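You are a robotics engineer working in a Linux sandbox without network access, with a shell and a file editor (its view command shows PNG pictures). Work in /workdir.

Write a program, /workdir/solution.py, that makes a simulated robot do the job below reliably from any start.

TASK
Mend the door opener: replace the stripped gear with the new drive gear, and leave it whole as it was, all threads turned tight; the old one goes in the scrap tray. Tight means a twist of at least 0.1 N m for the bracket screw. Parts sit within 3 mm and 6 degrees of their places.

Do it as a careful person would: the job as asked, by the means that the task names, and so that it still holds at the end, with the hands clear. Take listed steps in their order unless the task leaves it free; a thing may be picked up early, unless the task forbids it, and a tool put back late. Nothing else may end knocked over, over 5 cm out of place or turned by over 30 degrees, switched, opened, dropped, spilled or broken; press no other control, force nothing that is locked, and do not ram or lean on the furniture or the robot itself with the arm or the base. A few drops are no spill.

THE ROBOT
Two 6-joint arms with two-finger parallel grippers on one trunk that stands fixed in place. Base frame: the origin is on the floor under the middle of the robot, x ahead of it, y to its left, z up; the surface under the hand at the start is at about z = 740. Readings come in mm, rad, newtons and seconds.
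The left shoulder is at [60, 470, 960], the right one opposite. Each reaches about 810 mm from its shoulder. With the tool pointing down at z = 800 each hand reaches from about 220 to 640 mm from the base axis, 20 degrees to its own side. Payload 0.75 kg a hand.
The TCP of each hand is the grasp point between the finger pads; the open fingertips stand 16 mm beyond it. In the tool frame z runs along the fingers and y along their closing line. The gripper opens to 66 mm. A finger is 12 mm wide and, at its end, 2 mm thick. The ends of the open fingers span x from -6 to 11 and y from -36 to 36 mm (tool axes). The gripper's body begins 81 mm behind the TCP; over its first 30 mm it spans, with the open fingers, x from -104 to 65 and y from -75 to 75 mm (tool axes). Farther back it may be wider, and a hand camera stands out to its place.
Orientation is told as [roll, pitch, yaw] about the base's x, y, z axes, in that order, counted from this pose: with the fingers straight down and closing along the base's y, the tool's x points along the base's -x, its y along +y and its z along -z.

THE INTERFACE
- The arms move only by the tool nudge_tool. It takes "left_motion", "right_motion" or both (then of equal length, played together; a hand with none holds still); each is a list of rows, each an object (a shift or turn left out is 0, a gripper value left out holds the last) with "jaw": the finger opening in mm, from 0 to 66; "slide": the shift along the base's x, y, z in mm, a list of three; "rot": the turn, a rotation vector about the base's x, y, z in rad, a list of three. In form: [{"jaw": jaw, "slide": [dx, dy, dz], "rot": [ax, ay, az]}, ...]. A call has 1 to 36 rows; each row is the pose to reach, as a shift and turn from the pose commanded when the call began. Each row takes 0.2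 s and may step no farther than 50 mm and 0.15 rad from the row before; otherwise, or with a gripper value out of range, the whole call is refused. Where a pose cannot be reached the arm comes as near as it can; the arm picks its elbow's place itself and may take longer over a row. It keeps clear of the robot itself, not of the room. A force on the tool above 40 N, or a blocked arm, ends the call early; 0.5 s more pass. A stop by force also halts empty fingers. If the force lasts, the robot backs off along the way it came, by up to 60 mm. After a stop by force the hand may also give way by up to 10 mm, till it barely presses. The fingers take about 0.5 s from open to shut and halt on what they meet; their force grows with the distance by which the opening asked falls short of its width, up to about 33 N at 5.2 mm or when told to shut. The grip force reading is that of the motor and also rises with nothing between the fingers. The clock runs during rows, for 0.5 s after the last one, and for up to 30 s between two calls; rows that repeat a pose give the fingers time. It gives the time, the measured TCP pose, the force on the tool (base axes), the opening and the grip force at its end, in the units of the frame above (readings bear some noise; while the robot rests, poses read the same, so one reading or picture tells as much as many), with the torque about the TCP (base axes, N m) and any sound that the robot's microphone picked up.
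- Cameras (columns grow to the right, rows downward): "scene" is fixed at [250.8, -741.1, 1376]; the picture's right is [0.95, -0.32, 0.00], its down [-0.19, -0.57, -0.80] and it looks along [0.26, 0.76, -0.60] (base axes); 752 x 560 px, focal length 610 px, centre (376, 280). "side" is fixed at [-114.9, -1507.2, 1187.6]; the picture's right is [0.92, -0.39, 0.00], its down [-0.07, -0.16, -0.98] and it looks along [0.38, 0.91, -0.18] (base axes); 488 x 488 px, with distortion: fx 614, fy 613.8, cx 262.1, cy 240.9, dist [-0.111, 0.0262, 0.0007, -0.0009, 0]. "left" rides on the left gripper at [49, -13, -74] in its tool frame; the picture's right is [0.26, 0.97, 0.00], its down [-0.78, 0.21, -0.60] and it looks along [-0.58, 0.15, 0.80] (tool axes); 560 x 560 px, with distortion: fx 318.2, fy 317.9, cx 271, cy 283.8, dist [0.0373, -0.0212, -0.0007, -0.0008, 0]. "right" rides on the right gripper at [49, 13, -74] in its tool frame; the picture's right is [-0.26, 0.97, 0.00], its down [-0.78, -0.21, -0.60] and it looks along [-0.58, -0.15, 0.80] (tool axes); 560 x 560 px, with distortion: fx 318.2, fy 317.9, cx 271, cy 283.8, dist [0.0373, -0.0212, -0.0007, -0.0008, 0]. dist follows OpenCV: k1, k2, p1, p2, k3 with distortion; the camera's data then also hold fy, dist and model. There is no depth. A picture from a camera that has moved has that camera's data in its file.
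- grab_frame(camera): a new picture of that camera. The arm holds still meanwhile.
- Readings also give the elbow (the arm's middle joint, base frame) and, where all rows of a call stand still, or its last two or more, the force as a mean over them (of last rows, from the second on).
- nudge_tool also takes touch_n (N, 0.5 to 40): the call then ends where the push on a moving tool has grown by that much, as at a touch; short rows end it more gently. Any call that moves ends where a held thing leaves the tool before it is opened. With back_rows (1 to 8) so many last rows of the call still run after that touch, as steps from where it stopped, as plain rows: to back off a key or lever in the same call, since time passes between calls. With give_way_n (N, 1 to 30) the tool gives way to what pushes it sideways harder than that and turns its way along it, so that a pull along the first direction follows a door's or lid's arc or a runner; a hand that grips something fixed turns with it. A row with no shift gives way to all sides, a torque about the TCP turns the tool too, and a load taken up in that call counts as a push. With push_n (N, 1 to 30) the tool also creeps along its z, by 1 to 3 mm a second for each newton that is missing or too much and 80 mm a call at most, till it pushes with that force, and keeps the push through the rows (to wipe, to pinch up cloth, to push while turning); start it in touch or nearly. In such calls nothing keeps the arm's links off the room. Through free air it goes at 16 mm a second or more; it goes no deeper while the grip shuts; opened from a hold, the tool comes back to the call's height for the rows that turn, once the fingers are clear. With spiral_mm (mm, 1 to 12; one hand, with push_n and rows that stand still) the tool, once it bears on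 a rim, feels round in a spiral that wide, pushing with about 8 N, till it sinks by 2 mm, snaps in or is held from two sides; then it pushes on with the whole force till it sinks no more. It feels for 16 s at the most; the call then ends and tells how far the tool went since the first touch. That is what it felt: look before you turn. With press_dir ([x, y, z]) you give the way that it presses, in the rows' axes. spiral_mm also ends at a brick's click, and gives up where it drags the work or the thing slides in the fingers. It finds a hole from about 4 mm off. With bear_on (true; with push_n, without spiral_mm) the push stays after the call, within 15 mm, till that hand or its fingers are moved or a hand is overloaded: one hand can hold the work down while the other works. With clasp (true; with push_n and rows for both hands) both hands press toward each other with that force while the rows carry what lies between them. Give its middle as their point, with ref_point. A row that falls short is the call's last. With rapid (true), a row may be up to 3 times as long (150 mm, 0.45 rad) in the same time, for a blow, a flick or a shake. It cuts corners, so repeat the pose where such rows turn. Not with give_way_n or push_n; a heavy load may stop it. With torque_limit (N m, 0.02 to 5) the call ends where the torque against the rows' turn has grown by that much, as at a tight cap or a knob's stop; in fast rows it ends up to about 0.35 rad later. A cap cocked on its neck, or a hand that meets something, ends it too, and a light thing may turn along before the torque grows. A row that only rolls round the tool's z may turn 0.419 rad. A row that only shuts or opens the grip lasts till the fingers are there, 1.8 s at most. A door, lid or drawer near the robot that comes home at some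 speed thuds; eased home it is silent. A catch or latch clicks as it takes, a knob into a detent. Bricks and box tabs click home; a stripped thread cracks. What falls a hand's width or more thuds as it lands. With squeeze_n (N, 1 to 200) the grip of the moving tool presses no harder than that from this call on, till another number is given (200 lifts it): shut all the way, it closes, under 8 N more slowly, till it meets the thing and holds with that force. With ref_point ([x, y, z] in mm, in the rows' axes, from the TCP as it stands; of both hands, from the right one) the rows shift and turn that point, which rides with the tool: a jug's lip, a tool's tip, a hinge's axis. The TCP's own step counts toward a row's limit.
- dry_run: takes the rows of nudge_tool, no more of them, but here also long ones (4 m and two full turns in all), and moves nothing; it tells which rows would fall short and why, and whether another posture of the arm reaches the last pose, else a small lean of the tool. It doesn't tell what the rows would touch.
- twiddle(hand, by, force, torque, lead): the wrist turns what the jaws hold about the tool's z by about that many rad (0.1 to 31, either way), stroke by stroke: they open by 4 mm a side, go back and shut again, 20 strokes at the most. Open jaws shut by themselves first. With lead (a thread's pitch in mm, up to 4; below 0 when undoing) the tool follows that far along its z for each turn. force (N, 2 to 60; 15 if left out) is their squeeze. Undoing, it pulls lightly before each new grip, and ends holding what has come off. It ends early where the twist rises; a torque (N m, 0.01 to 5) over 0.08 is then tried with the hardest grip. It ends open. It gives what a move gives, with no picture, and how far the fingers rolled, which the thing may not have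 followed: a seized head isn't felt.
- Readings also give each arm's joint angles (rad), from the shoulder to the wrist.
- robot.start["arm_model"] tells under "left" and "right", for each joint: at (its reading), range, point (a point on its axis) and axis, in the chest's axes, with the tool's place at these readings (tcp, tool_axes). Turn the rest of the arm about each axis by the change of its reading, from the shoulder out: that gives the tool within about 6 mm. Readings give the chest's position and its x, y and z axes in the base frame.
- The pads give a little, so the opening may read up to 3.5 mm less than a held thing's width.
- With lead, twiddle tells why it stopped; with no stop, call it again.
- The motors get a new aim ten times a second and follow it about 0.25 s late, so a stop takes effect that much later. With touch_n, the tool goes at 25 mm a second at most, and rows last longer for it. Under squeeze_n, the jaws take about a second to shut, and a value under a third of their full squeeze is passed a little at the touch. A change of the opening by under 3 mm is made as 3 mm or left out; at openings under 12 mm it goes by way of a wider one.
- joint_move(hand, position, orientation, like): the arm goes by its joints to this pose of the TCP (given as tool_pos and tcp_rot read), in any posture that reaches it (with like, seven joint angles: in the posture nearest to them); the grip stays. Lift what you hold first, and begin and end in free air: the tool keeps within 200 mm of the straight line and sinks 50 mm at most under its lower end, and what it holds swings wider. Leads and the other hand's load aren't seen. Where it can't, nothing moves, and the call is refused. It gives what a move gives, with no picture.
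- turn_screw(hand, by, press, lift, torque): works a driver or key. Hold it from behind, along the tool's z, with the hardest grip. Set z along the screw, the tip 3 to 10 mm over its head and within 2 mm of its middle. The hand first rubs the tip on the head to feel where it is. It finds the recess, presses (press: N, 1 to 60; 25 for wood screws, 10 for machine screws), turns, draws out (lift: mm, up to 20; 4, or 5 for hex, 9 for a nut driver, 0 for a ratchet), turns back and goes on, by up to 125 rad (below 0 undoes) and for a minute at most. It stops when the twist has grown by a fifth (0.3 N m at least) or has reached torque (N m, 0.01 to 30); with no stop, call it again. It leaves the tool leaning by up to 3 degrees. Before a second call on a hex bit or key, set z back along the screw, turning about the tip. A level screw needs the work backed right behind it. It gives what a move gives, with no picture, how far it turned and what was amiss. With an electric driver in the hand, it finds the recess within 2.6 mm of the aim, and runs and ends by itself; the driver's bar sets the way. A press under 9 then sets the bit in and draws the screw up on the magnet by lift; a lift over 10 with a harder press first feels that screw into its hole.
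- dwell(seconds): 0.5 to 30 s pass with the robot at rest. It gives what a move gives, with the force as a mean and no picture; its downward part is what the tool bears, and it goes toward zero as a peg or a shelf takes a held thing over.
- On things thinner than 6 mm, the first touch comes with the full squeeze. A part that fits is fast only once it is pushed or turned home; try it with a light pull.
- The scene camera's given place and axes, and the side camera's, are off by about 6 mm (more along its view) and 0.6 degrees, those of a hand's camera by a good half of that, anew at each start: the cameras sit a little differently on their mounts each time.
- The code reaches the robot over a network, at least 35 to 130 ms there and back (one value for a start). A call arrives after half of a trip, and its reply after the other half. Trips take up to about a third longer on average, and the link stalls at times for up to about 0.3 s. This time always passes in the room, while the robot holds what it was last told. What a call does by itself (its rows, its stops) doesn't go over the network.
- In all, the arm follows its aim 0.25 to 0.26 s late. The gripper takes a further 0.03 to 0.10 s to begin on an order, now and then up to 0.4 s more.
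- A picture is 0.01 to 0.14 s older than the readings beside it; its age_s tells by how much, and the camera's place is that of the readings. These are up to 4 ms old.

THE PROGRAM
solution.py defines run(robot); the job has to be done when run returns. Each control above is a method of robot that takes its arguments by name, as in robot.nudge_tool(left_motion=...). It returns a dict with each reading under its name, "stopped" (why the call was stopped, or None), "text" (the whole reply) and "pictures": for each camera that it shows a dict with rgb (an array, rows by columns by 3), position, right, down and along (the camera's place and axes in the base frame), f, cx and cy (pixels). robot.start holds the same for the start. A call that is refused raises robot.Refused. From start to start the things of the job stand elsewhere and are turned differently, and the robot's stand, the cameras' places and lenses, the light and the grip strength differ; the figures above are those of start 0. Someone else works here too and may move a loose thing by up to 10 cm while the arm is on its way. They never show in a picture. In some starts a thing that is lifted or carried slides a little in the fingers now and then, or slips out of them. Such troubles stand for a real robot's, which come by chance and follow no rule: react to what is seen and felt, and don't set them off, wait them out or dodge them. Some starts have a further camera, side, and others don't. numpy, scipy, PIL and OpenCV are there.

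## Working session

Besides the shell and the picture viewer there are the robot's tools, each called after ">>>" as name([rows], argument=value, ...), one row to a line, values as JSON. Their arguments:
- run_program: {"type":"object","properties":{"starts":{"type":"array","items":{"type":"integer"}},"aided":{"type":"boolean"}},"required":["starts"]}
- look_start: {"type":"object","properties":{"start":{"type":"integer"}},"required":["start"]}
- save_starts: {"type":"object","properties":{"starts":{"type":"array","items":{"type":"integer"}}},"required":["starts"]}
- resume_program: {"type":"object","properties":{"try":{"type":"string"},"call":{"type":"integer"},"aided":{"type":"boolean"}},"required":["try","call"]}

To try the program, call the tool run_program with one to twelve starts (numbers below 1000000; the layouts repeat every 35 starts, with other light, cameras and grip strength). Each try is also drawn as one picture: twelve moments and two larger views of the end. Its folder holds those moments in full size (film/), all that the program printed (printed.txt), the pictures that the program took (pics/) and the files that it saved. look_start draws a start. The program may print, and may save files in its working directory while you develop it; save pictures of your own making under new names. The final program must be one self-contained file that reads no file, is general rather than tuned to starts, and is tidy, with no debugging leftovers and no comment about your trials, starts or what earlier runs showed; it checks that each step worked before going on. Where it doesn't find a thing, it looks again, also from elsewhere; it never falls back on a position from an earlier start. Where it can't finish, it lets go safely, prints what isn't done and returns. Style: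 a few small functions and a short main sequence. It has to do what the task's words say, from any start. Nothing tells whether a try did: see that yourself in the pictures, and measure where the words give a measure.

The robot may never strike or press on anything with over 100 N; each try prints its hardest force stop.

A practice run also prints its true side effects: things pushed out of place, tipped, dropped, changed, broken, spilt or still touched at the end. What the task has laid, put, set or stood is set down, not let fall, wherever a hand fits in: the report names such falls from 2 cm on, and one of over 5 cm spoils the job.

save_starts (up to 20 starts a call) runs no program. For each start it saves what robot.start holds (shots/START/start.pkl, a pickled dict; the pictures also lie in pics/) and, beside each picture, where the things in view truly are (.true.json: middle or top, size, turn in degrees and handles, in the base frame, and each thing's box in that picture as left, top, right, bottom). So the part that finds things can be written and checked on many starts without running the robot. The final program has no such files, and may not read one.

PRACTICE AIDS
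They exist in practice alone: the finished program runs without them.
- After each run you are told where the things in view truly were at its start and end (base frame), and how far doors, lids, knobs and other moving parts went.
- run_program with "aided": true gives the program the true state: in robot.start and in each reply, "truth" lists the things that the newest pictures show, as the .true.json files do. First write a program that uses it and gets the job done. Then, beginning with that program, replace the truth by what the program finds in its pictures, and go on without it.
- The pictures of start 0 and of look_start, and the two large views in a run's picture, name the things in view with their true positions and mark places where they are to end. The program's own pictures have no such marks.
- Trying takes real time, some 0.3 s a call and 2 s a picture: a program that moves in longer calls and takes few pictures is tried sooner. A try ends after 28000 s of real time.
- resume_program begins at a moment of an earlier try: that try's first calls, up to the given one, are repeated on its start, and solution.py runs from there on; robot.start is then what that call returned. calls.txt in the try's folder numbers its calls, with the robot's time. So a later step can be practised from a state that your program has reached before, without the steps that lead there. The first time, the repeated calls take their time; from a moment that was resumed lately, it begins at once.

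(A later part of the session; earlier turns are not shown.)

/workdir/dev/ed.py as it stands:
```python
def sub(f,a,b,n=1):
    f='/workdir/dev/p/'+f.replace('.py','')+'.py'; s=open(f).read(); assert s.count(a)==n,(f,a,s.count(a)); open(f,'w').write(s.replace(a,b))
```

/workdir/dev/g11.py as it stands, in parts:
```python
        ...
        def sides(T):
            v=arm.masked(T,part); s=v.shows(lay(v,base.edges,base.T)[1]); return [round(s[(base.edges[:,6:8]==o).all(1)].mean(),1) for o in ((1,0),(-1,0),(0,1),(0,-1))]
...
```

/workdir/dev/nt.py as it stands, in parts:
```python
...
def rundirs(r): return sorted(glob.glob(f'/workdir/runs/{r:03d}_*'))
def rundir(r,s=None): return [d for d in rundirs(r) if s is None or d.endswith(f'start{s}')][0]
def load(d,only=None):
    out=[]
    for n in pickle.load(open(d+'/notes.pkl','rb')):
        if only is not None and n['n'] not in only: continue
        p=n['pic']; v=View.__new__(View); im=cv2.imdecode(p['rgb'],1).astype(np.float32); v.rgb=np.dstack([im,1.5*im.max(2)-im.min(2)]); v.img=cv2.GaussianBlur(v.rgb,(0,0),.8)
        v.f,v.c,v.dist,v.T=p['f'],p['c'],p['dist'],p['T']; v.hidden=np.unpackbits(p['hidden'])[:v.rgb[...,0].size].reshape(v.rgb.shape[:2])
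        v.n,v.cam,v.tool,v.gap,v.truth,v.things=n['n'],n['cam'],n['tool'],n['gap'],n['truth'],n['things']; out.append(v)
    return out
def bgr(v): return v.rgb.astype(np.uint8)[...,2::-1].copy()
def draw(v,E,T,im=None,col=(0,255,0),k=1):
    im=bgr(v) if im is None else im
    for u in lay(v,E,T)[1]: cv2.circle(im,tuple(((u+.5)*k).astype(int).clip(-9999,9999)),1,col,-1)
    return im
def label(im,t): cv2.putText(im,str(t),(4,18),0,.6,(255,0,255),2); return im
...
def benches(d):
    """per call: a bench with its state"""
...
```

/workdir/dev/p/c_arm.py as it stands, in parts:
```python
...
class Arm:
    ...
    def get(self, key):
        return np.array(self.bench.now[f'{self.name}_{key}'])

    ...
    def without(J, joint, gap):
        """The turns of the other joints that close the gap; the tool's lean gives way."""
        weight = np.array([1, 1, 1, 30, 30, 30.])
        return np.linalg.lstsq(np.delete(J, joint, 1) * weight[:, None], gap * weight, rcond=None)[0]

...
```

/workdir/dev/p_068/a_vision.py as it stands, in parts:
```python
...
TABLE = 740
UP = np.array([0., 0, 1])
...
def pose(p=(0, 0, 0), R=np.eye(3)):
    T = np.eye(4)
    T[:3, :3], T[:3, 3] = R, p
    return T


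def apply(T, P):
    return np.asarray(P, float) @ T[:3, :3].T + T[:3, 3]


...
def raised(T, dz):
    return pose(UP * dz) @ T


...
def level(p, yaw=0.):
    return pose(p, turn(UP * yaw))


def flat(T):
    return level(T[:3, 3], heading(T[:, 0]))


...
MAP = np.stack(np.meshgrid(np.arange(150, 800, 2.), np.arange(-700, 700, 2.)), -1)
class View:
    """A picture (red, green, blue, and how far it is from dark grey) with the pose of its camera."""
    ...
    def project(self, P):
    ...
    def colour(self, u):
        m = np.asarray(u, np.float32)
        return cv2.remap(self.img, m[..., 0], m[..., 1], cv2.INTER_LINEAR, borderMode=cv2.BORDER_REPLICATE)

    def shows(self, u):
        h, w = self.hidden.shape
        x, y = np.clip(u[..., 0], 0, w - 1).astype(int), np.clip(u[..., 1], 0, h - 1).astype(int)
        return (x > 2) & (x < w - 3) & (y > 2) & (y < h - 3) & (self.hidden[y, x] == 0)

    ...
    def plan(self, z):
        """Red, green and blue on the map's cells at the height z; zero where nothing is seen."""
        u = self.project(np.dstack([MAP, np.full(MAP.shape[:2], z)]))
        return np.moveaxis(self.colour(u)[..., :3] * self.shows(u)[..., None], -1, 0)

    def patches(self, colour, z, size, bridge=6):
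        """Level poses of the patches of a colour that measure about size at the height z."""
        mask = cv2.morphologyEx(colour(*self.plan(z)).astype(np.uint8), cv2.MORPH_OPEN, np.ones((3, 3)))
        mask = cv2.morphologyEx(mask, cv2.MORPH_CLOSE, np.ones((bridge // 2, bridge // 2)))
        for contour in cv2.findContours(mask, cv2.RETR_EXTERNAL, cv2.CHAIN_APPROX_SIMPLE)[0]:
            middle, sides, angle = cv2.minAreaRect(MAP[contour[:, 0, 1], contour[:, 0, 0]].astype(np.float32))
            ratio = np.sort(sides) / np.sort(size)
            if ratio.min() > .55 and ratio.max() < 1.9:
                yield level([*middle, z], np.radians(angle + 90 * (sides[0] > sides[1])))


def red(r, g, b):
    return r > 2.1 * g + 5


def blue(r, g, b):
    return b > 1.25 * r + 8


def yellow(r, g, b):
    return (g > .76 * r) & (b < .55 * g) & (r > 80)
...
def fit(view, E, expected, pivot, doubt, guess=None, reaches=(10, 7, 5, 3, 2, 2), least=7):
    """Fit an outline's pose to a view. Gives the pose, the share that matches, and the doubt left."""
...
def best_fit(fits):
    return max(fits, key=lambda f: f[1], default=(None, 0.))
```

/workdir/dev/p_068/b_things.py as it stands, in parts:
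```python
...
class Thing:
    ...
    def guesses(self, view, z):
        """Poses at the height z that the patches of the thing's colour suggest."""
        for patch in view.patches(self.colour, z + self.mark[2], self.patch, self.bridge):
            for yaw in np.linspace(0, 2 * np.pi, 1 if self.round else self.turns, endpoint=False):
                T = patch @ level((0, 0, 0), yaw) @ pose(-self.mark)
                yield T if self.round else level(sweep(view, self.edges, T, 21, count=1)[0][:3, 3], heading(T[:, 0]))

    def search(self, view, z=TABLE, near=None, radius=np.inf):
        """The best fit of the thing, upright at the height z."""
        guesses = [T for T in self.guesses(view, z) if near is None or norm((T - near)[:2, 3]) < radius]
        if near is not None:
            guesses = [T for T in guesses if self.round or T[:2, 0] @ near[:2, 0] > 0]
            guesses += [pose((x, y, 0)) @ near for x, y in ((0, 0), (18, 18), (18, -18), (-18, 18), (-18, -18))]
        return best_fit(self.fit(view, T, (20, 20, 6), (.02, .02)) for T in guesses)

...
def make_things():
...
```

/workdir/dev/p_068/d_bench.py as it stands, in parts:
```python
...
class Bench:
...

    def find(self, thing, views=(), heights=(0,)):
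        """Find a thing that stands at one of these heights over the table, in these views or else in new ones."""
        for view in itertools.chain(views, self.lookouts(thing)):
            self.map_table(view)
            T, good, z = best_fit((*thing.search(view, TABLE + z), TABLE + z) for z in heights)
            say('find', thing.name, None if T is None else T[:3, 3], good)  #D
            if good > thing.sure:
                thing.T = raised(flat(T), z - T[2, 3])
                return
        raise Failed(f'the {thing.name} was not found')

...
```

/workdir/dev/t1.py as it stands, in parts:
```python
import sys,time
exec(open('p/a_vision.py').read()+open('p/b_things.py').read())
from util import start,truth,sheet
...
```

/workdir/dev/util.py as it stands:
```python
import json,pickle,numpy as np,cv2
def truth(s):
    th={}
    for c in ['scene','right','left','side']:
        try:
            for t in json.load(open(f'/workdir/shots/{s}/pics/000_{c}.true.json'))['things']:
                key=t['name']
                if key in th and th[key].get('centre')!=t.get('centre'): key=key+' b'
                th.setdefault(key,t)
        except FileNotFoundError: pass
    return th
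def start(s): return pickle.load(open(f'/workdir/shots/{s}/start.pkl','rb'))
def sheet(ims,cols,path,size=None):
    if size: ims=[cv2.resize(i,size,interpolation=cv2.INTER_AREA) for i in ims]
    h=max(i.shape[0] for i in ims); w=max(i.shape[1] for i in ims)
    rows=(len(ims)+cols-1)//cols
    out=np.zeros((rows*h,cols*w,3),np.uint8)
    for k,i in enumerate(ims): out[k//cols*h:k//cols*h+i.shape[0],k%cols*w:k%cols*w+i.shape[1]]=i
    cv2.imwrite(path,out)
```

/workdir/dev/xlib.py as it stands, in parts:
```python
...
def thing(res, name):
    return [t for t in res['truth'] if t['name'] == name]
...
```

View /workdir/dev/a.png

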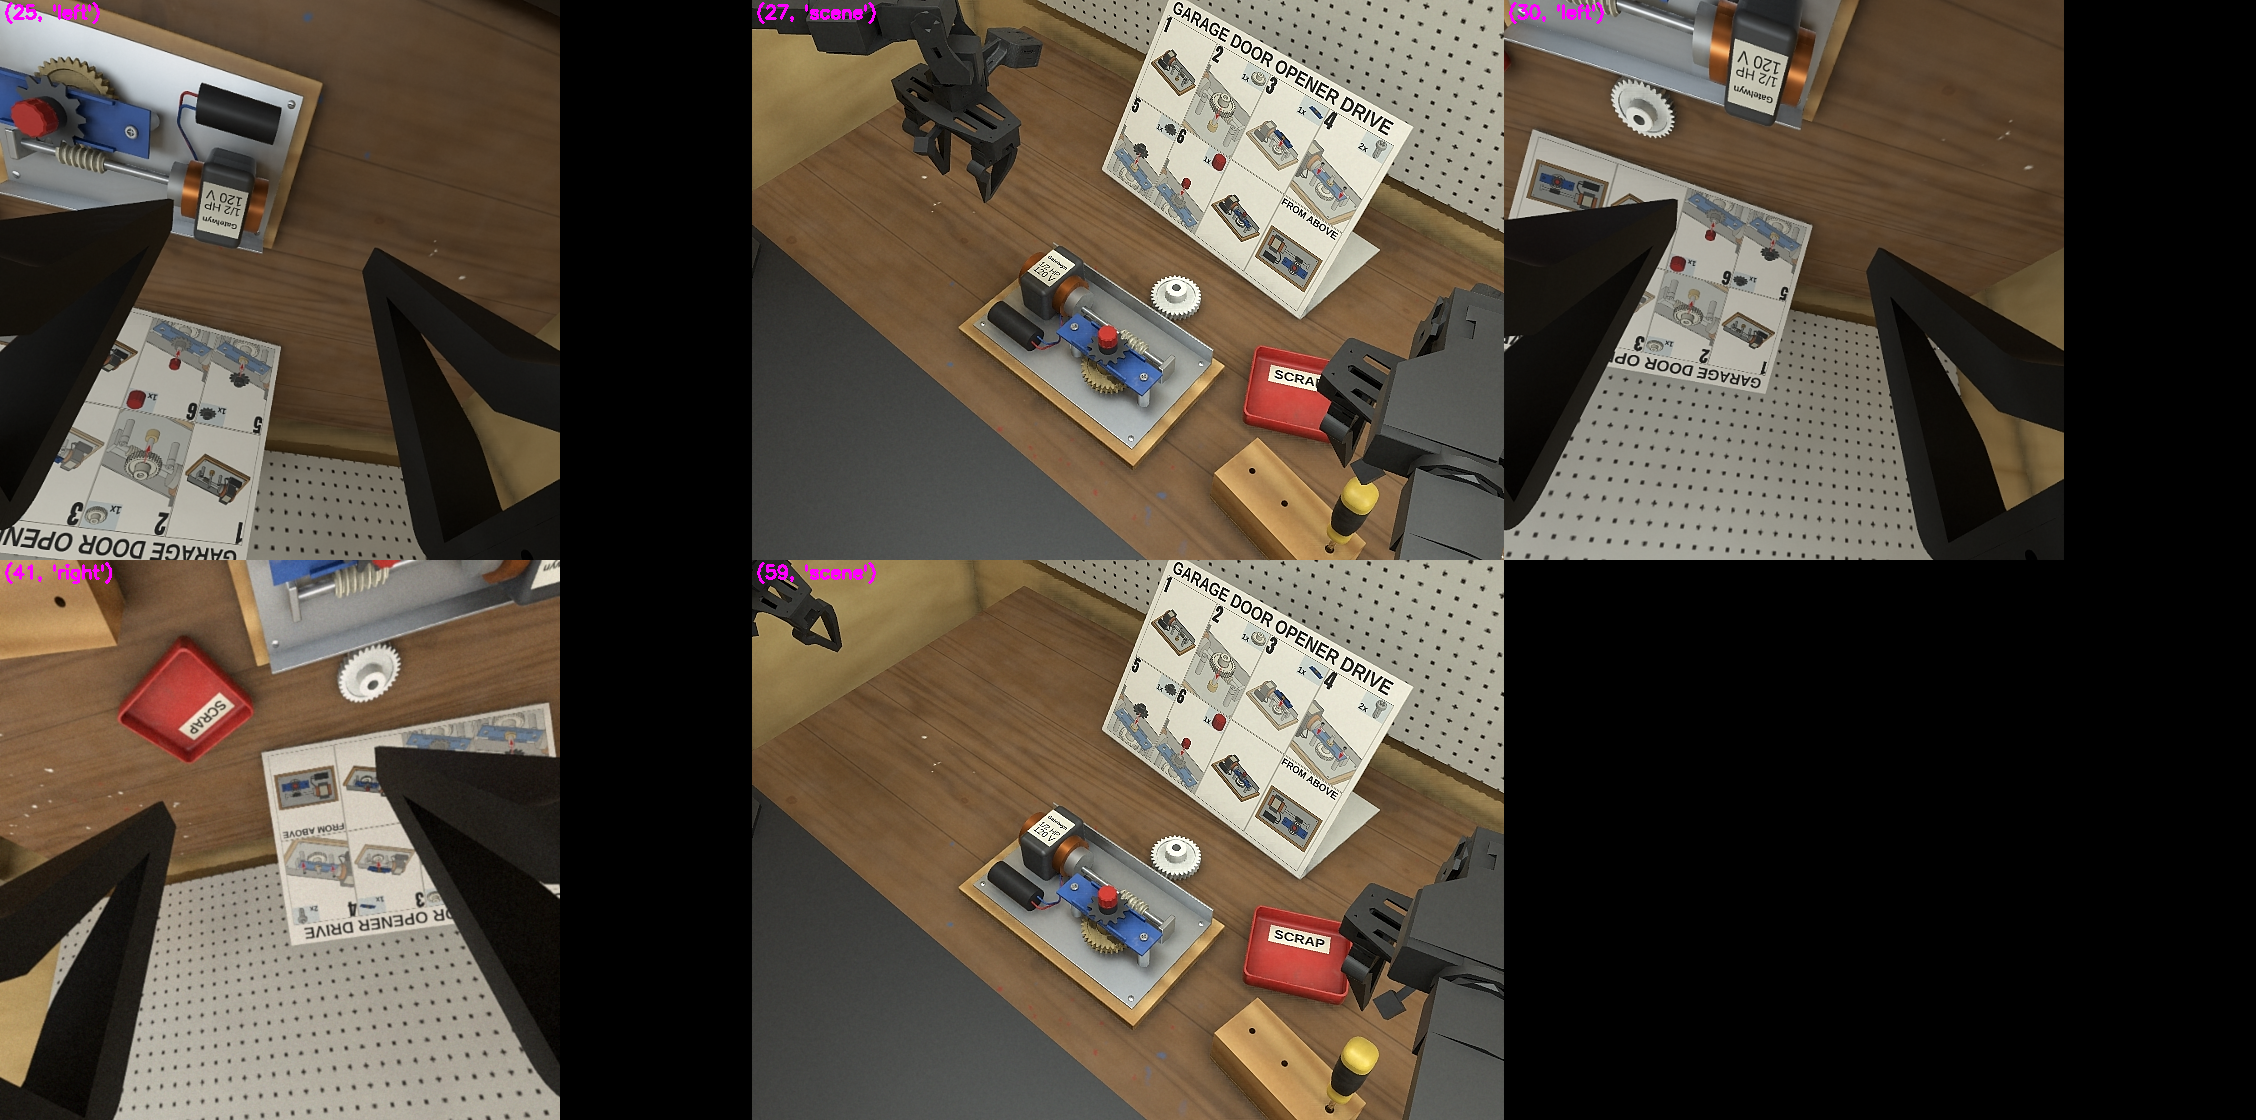

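```bash
cd /workdir/dev; cat ed.py; python3 - <<'E'
from ed import sub
sub('a_vision.py','''                yield level([*middle, z], np.radians(angle + 90 * (sides[0] > sides[1])))
''','''                yield level([*middle, z], np.radians(angle + 90 * (sides[0] > sides[1])))

    def discs(self, colour, z, size):
        """Level poses of the places at the height z where a colour fills a disc of that size and little around it."""
        mask = colour(*self.plan(z)).astype(np.float32)
        inner, outer = (cv2.blur(mask, (int(k * size) | 1,) * 2) for k in (.38, .8))
        score = inner - outer
        while score.max() > .3:
            middle = MAP.reshape(-1, 2)[score.argmax()]
            score[norm(MAP - middle, axis=2) < .7 * size] = 0
            yield level([*middle, z])
''')
E
cat > g21.py <<'E'
from nt import *
import os,time
ths=make_things()
S=sorted(int(s) for s in os.listdir('/workdir/shots'))
for s in S:
    st=start(s); tr=truth(s); v=View(st['pictures']['scene'])
    c=np.array(tr['new drive gear']['centre']) if 'new drive gear' in tr else None
    t=ths['new']; t0=time.time()
    G=list(v.discs(t.colour,TABLE+12,71))
    F=[t.fit(v,T@pose(-t.mark),(20,20,6),(.02,.02)) for T in G]
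    old=t.search(v)
    if c is None: print(s,'no truth',len(G),max([f[1] for f in F],default=0)); continue
    ok=[(k,round(f[1],2)) for k,f in enumerate(F) if norm(f[0][:2,3]-c[:2])<35]
    bad=max([f[1] for f in F if norm(f[0][:2,3]-c[:2])>35],default=0)
    print(s,len(G),ok,'bad %.2f'%bad,'old %.2f %.0f'%(old[1],norm(old[0][:2,3]-c[:2]) if old[0] is not None else -1),'%.1fs'%(time.time()-t0))
E
python3 g21.py
```

```text
def sub(f,a,b,n=1):
    f='/workdir/dev/p/'+f.replace('.py','')+'.py'; s=open(f).read(); assert s.count(a)==n,(f,a,s.count(a)); open(f,'w').write(s.replace(a,b))
0 12 [] bad 0.49 old 0.46 44 0.4s
1 13 [(1, np.float64(0.88))] bad 0.32 old 0.88 8 0.4s
2 23 [(5, np.float64(0.64))] bad 0.37 old 0.63 7 0.6s
3 17 [(1, np.float64(0.74))] bad 0.52 old 0.74 15 0.4s
4 12 [(1, np.float64(0.63))] bad 0.38 old 0.63 2 0.3s
5 15 [(1, np.float64(0.76))] bad 0.44 old 0.76 9 0.4s
6 13 [(0, np.float64(0.82))] bad 0.48 old 0.81 3 0.3s
7 13 [(0, np.float64(0.79))] bad 0.44 old 0.81 34 0.3s
8 14 [(0, np.float64(0.37)), (1, np.float64(0.7))] bad 0.43 old 0.77 18 0.4s
9 26 [(0, np.float64(0.71))] bad 0.38 old 0.73 12 0.7s
10 12 [(0, np.float64(0.67))] bad 0.47 old 0.67 7 0.3s
11 13 [(1, np.float64(0.87))] bad 0.45 old 0.87 18 0.3s
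12 16 [(1, np.float64(0.67))] bad 0.43 old 0.67 12 0.4s
13 16 [(0, np.float64(0.71))] bad 0.38 old 0.71 7 0.4s
14 23 [(0, np.float64(0.71))] bad 0.55 old 0.71 12 0.5s
15 13 [(1, np.float64(0.79))] bad 0.31 old 0.78 5 0.4s
16 19 [(0, np.float64(0.77))] bad 0.45 old 0.77 11 0.4s
17 17 [(0, np.float64(0.72))] bad 0.46 old 0.72 11 0.4s
18 12 [(0, np.float64(0.66))] bad 0.43 old 0.67 7 0.3s
19 27 [(2, np.float64(0.76))] bad 0.40 old 0.00 -1 0.6s
20 18 [(1, np.float64(0.86))] bad 0.45 old 0.86 20 0.4s
21 18 [(1, np.float64(0.87))] bad 0.50 old 0.87 9 0.5s
22 23 [(0, np.float64(0.74))] bad 0.38 old 0.74 6 0.5s
23 11 [] bad 0.40 old 0.00 -1 0.3s
24 12 [(0, np.float64(0.26))] bad 0.42 old 0.53 23 0.3s
25 14 [] bad 0.44 old 0.40 46 0.4s
26 25 [(0, np.float64(0.74))] bad 0.45 old 0.74 8 0.6s
27 13 [(1, np.float64(0.75))] bad 0.46 old 0.75 12 0.4s
28 18 [(1, np.float64(0.75))] bad 0.40 old 0.75 18 0.4s
29 15 [(1, np.float64(0.88))] bad 0.40 old 0.88 25 0.4s
30 18 [(0, np.float64(0.66))] bad 0.54 old 0.64 8 0.4s
31 15 [(0, np.float64(0.74))] bad 0.39 old 0.74 5 0.4s
32 16 [(1, np.float64(0.92))] bad 0.42 old 0.96 4 0.4s
33 26 [(0, np.float64(0.72))] bad 0.40 old 0.72 15 0.6s
34 31 [(0, np.float64(0.65))] bad 0.39 old 0.65 1 0.7s
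167 17 [(3, np.float64(0.76))] bad 0.37 old 0.47 180 0.4s
200 12 [] bad 0.50 old 0.30 97 0.3s
201 20 [(1, np.float64(0.75))] bad 0.49 old 0.75 13 0.5s
202 16 [(1, np.float64(0.74))] bad 0.46 old 0.77 5 0.4s
203 26 [(0, np.float64(0.72))] bad 0.44 old 0.72 10 0.6s
204 18 [(0, np.float64(0.98))] bad 0.45 old 0.98 9 0.4s
205 9 [(0, np.float64(0.6))] bad 0.35 old 0.60 28 0.3s
206 16 [(0, np.float64(0.84))] bad 0.39 old 0.84 8 0.4s
207 26 [(1, np.float64(0.69))] bad 0.43 old 0.68 12 0.6s
208 17 [(1, np.float64(0.86))] bad 0.41 old 0.86 8 0.4s
209 24 [(0, np.float64(0.81))] bad 0.45 old 0.81 15 0.6s
210 17 [(1, np.float64(0.7))] bad 0.49 old 0.70 4 0.4s
211 12 [(1, np.float64(0.87))] bad 0.44 old 0.85 7 0.4s
212 30 [(10, np.float64(0.63))] bad 0.45 old 0.31 585 0.8s
213 13 [(0, np.float64(0.69))] bad 0.36 old 0.69 7 0.5s
214 15 [(0, np.float64(0.71))] bad 0.41 old 0.71 11 0.5s
215 12 [(0, np.float64(0.71))] bad 0.36 old 0.70 1 0.4s
216 16 [(0, np.float64(0.75))] bad 0.45 old 0.75 6 0.4s
217 19 [(4, np.float64(0.47))] bad 0.45 old 0.49 28 0.5s
218 26 [(0, np.float64(0.74))] bad 0.39 old 0.74 9 0.6s
219 14 [(0, np.float64(0.69))] bad 0.47 old 0.69 8 0.4s
220 17 [(0, np.float64(0.74))] bad 0.41 old 0.74 17 0.4s
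221 12 [(1, np.float64(0.82))] bad 0.40 old 0.80 32 0.3s
222 13 [(1, np.float64(0.86))] bad 0.42 old 0.89 6 0.3s
223 15 [(0, np.float64(0.75))] bad 0.40 old 0.75 18 0.4s
224 26 [(0, np.float64(0.66))] bad 0.43 old 0.66 19 0.6s
225 28 [(0, np.float64(0.77))] bad 0.42 old 0.77 13 0.7s
226 19 [(0, np.float64(0.77))] bad 0.52 old 0.74 17 0.4s
227 18 [(0, np.float64(0.69))] bad 0.46 old 0.69 6 0.4s
228 18 [(0, np.float64(0.69))] bad 0.47 old 0.72 6 0.4s
229 16 [(1, np.float64(0.71))] bad 0.34 old 0.72 29 0.4s
230 25 [(0, np.float64(0.74))] bad 0.41 old 0.74 9 0.6s
231 13 [(1, np.float64(0.8))] bad 0.47 old 0.80 11 0.3s
232 15 [(1, np.float64(0.79))] bad 0.43 old 0.20 188 0.4s
233 11 [(0, np.float64(0.64))] bad 0.36 old 0.64 9 0.3s
234 19 [(4, np.float64(0.62))] bad 0.49 old 0.29 170 0.5s
235 10 [(1, np.float64(0.56))] bad 0.40 old 0.60 13 0.3s
236 30 [(0, np.float64(0.65))] bad 0.41 old 0.67 16 0.7s
237 16 [(0, np.float64(0.69))] bad 0.40 old 0.69 12 0.4s
238 24 [(0, np.float64(0.83))] bad 0.47 old 0.83 14 0.5s
239 9 [(0, np.float64(0.94))] bad 0.36 old 0.92 10 0.3s
240 18 [(0, np.float64(0.72))] bad 0.35 old 0.72 4 0.4s
241 18 [(0, np.float64(0.75))] bad 0.38 old 0.75 5 0.4s
242 21 [(0, np.float64(0.69))] bad 0.39 old 0.69 6 0.5s
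243 18 [(0, np.float64(0.95))] bad 0.40 old 0.95 6 0.4s
244 21 [(0, np.float64(0.7))] bad 0.42 old 0.70 1 0.5s
245 20 [(1, np.float64(0.84))] bad 0.40 old 0.84 7 0.5s
246 12 [] bad 0.47 old 0.45 141 0.3s
247 23 [(5, np.float64(0.65))] bad 0.39 old 0.64 7 0.5s
248 22 [(0, np.float64(0.75))] bad 0.38 old 0.75 10 0.5s
249 14 [(4, np.float64(0.74))] bad 0.62 old 0.23 35 0.4s
250 19 [(1, np.float64(0.75))] bad 0.54 old 0.73 1 0.5s
251 17 [(1, np.float64(0.86))] bad 0.48 old 0.82 14 0.5s
252 14 [(1, np.float64(0.42))] bad 0.55 old 0.44 208 0.4s
272 21 [(0, np.float64(0.65))] bad 0.41 old 0.65 19 0.6s
307 15 [(1, np.float64(0.81))] bad 0.38 old 0.39 182 0.4s
342 15 [(0, np.float64(0.64))] bad 0.35 old 0.64 13 0.4s
377 16 [(1, np.float64(0.61))] bad 0.37 old 0.61 7 0.5s
412 14 [(1, np.float64(0.9))] bad 0.36 old 0.39 178 0.4s
447 12 [(1, np.float64(0.69))] bad 0.37 old 0.68 16 0.4s
```

```bash
cd /workdir/dev; cat > g22.py <<'E'
from nt import *
import os,time
ths=make_things()
ims=[]
for s in (3,14,30,226,249,250,252,200,21,0,217,24,235,205,25,246):
    st=start(s); tr=truth(s); v=View(st['pictures']['scene'])
    c=np.array(tr['new drive gear']['centre'])
    t=ths['new']
    F=[t.fit(v,T@pose(-t.mark),(20,20,6),(.02,.02)) for T in v.discs(t.colour,TABLE+12,71)]
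    bad=max([f for f in F if norm(f[0][:2,3]-c[:2])>35],key=lambda f:f[1])
    ok=min(F,key=lambda f:norm(f[0][:2,3]-c[:2]))
    for T,g in (bad,(pose(c-UP*15),ok[1])):
        u=v.project(T[:3,3]+UP*12).astype(int); im=cv2.copyMakeBorder(draw(v,t.edges,T) if T is bad[0] else bgr(v),60,60,60,60,0)
        u=np.clip(u,0,(751,559))
        ims.append(label(cv2.resize(im[u[1]:u[1]+120,u[0]:u[0]+120],(200,200)),'%d %.2f'%(s,g)))
sheet(ims,8,'a.png')
E
python3 g22.py
```

```text
(no output)
```

View /workdir/dev/a.png

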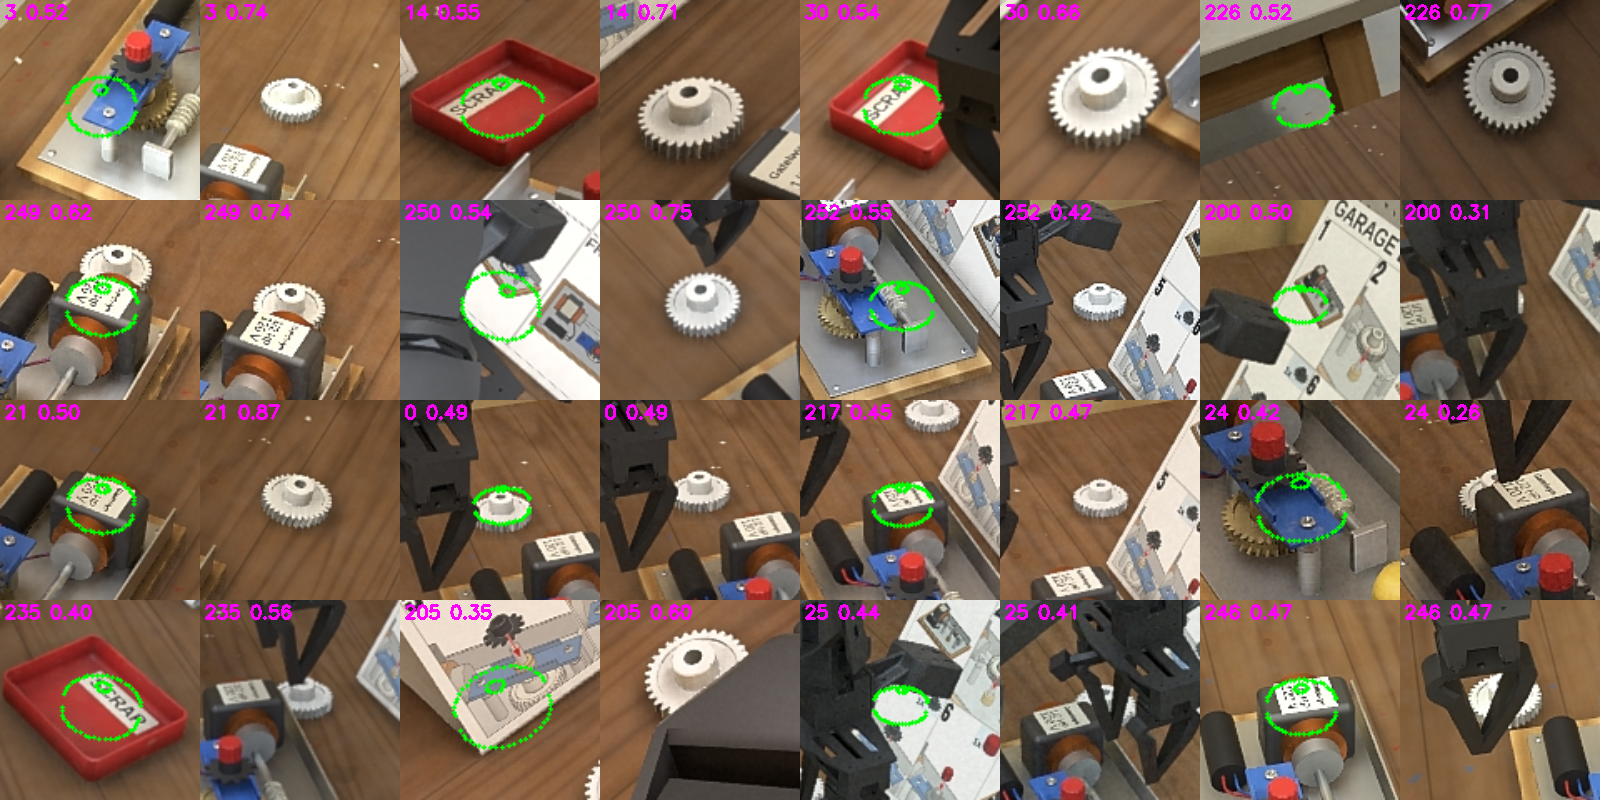

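```bash
cd /workdir/dev; python3 - <<'E'
from ed import sub
sub('a_vision.py','''        score = inner - outer
        while score.max() > .3:''','''        score = (inner - outer) * (inner > .8)
        while score.max() > .25:''')
E
cat > g23.py <<'E'
from nt import *
import os,time,collections
ths=make_things(); names={'new':'new drive gear','cap':'shaft cap','sprocket':'chain sprocket'}
res=collections.defaultdict(list)
def test(v,key,c,tag):
    t=ths[key]
    for how in ('old','new'):
        G=list(t.guesses(v,TABLE)) if how=='old' else [T@pose(-t.mark) for T in v.discs(t.colour,TABLE+t.mark[2],t.patch[0])]
        F=[t.fit(v,T,(20,20,6),(.02,.02)) for T in G]
        ok=max([f[1] for f in F if norm(f[0][:2,3]-c[:2])<45],default=0)
        bad=max([f[1] for f in F if norm(f[0][:2,3]-c[:2])>45],default=0)
        res[key,v.cam=='scene',how].append((ok,bad,len(G)))
        if bad>.56: print('bad',tag,key,how,round(bad,2),round(ok,2))
if sys.argv[1]=='shots':
  for s in sorted(int(s) for s in os.listdir('/workdir/shots')):
    st=start(s); tr=truth(s); v=View(st['pictures']['scene']); v.cam='scene'
    if 'new drive gear' in tr: test(v,'new',np.array(tr['new drive gear']['centre']),s)
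else:
  for d in rundirs(int(sys.argv[1])):
    ns=[(n['n'],n['cam'],n['things'],n['truth']) for n in pickle.load(open(d+'/notes.pkl','rb'))]
    pick=[n[0] for k,n in enumerate(ns) if k%7==0 or n[1]=='scene'][:16]
    for v in load(d,set(pick)):
        for t in v.truth or []:
            for key,name in names.items():
                if t['name']==name and t.get('centre') and t['centre'][2]<760 and v.shows(v.project(np.array(t['centre'],float))): test(v,key,np.array(t['centre']),(d[-8:],v.n))
for k,r in sorted(res.items()):
    r=np.array(r); print(k,len(r),'found',(r[:,0]>.6).sum(),'bad>.6',(r[:,1]>.6).sum(),'bad>.5',(r[:,1]>.5).sum(),'guesses %.1f'%r[:,2].mean())
E
python3 g23.py shots; python3 g23.py 72
```

```text
bad 249 new new 0.62 0.74
('new', True, 'new') 95 found 85 bad>.6 1 bad>.5 7 guesses 19.0
('new', True, 'old') 95 found 78 bad>.6 0 bad>.5 2 guesses 1.9
bad ('start143', 395) cap new 0.58 1.0
bad ('start148', 332) cap new 0.69 0
bad ('start148', 395) cap new 0.58 0
bad ('start159', 833) cap new 0.59 1.0
('cap', False, 'new') 26 found 22 bad>.6 1 bad>.5 8 guesses 7.5
('cap', False, 'old') 26 found 23 bad>.6 0 bad>.5 0 guesses 1.0
('new', False, 'new') 11 found 5 bad>.6 0 bad>.5 0 guesses 6.9
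('new', False, 'old') 11 found 3 bad>.6 0 bad>.5 0 guesses 1.1
('new', True, 'new') 48 found 41 bad>.6 0 bad>.5 1 guesses 18.8
('new', True, 'old') 48 found 28 bad>.6 0 bad>.5 2 guesses 1.7
('sprocket', False, 'new') 29 found 8 bad>.6 0 bad>.5 0 guesses 3.2
('sprocket', False, 'old') 29 found 19 bad>.6 0 bad>.5 0 guesses 1.3
```

```bash
cd /workdir/dev; cat > g24.py <<'E'
from nt import *
import os,time,collections
ths=make_things(); t=ths['new']; op=ths['opener']
tot=collections.Counter()
for s in sorted(int(s) for s in os.listdir('/workdir/shots')):
    st=start(s); tr=truth(s); v=View(st['pictures']['scene'])
    T,g=op.search(v)
    if g<.5: print(s,'opener',g); continue
    T=raised(flat(T),TABLE-T[2,3]); err=T[:2,3]-np.array(tr['shaft cap']['centre'][:2]) if 'shaft cap' in tr else 0
    for b in op.boxes: v=v.without(apply(T,list(itertools.product(*zip(b[:3],b[3:])))))
    c=np.array(tr['new drive gear']['centre'])[:2]+err
    out=[]
    for how in ('old','new'):
        G=list(t.guesses(v,TABLE)) if how=='old' else [T@pose(-t.mark) for T in v.discs(t.colour,TABLE+t.mark[2],t.patch[0])]
        F=[t.fit(v,T,(20,20,6),(.02,.02)) for T in G]
        ok=max([f[1] for f in F if norm(f[0][:2,3]-c[:2])<45],default=0)
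        bad=max([f[1] for f in F if norm(f[0][:2,3]-c[:2])>45],default=0)
        out+=[ok,bad]; tot[how]+=ok>.6
    rest=[ths[k].search(v)[1] for k in ('tray','block')]
    if min(out[0],out[2])<.6 or max(out[1],out[3])>.5: print(s,s%35,np.round(out,2))
    tot['tray']+=rest[0]>.6; tot['block']+=rest[1]>.7; tot['n']+=1
print(tot)
E
python3 g24.py
```

```text
0 0 [0.44 0.   0.46 0.34]
4 4 [0.85 0.   0.   0.44]
7 opener 0.0
8 8 [0.   0.   0.   0.43]
15 15 [0.   0.   0.   0.39]
18 18 [0.58 0.   0.57 0.38]
23 23 [0.   0.   0.   0.41]
24 24 [0.   0.   0.   0.44]
25 25 [0.   0.   0.   0.44]
200 25 [0.  0.  0.  0.5]
212 2 [0.8  0.31 0.   0.36]
217 7 [0.49 0.   0.47 0.38]
222 opener 0.22693196816085306
223 opener 0.25087461577067516
226 16 [0.7  0.52 0.7  0.52]
232 22 [0.   0.   0.   0.34]
233 opener 0.4901759716197875
234 24 [0.   0.   0.   0.48]
235 25 [0.67 0.   0.   0.39]
239 opener 0.23781684314233364
246 1 [0.   0.   0.   0.32]
249 4 [0.   0.   0.   0.36]
250 5 [0.73 0.17 0.75 0.54]
252 7 [0.38 0.26 0.42 0.36]
Counter({'n': 90, 'tray': np.int64(77), 'old': np.int64(76), 'new': np.int64(73), 'block': np.int64(37)})
```

```bash
cd /workdir/dev; cp p_068/a_vision.py /tmp/a_old.py; diff /tmp/a_old.py p/a_vision.py; cp /tmp/a_old.py p/a_vision.py; python3 - <<'E'
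from ed import sub
sub('d_bench.py','''    def find(self, thing''','''    def past_opener(self, view):
        """The view less all that the opener hides."""
        for box in self.opener.boxes if self.opener.T is not None else ():
            view = view.without(apply(self.opener.T, list(itertools.product(*zip(box[:3], box[3:])))))
        return view

    def find(self, thing''')
sub('d_bench.py','''            T, good, z = best_fit((*thing.search(view, TABLE + z), TABLE + z) for z in heights)
''','''            tries = [(self.past_opener(view), TABLE), *((view, TABLE + z) for z in heights)]
            T, good, z = best_fit((*thing.search(seen, z), z) for seen, z in tries)
''')
E
cat > g25.py <<'E'
from nt import *
d=rundir(72,167)
b=[b for n,b in benches(d) if n>=19][0]
for v in load(d):
    print(v.n,v.cam,[(None if T is None else T[:3,3],round(g,2)) for T,g in (b.new.search(b.past_opener(v)),)])
E
python3 g25.py
```

```text
168a169,178
>     def discs(self, colour, z, size):
>         """Level poses of the places at the height z where a colour fills a disc of that size and little around it."""
>         mask = colour(*self.plan(z)).astype(np.float32)
>         inner, outer = (cv2.blur(mask, (int(k * size) | 1,) * 2) for k in (.38, .8))
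>         score = (inner - outer) * (inner > .8)
>         while score.max() > .25:
>             middle = MAP.reshape(-1, 2)[score.argmax()]
>             score[norm(MAP - middle, axis=2) < .7 * size] = 0
>             yield level([*middle, z])
> 
12 scene [(array([530.67, -20.55, 740.98]), np.float64(0.92))]
15 left [(array([530.29, -20.29, 741.22]), np.float64(0.91))]
19 right [(array([530.38, -20.42, 741.59]), np.float64(0.93))]
21 scene [(None, 0.0)]
25 left [(None, 0.0)]
27 scene [(array([530.86, -20.4 , 740.74]), np.float64(0.94))]
30 left [(array([529.1 , -19.79, 741.97]), np.float64(0.87))]
32 scene [(array([530.69, -20.51, 740.92]), np.float64(0.92))]
36 right [(None, 0.0)]
38 scene [(None, 0.0)]
41 right [(array([529.11, -21.08, 742.32]), np.float64(0.92))]
43 scene [(array([576.29,   2.06, 739.99]), np.float64(0.18))]
47 left [(None, 0.0)]
49 scene [(array([530.74, -20.53, 740.88]), np.float64(0.94))]
52 left [(None, 0.0)]
54 scene [(array([530.79, -20.48, 740.82]), np.float64(0.94))]
57 right [(None, 0.0)]
59 scene [(array([530.77, -20.43, 740.8 ]), np.float64(0.94))]
62 right [(None, 0.0)]
64 scene [(array([530.66, -20.58, 741.  ]), np.float64(0.92))]
67 left [(None, 0.0)]
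69 scene [(array([530.62, -20.65, 741.05]), np.float64(0.92))]
72 left [(array([530.07, -21.41, 739.72]), np.float64(0.78))]
74 scene [(array([530.66, -20.58, 740.98]), np.float64(0.92))]
78 right [(None, 0.0)]
80 scene [(array([530.36, -20.15, 740.73]), np.float64(0.89))]
83 right [(array([529.77, -20.97, 741.84]), np.float64(0.92))]
85 scene [(array([ 558.76, -241.17,  739.76]), np.float64(0.28))]
```

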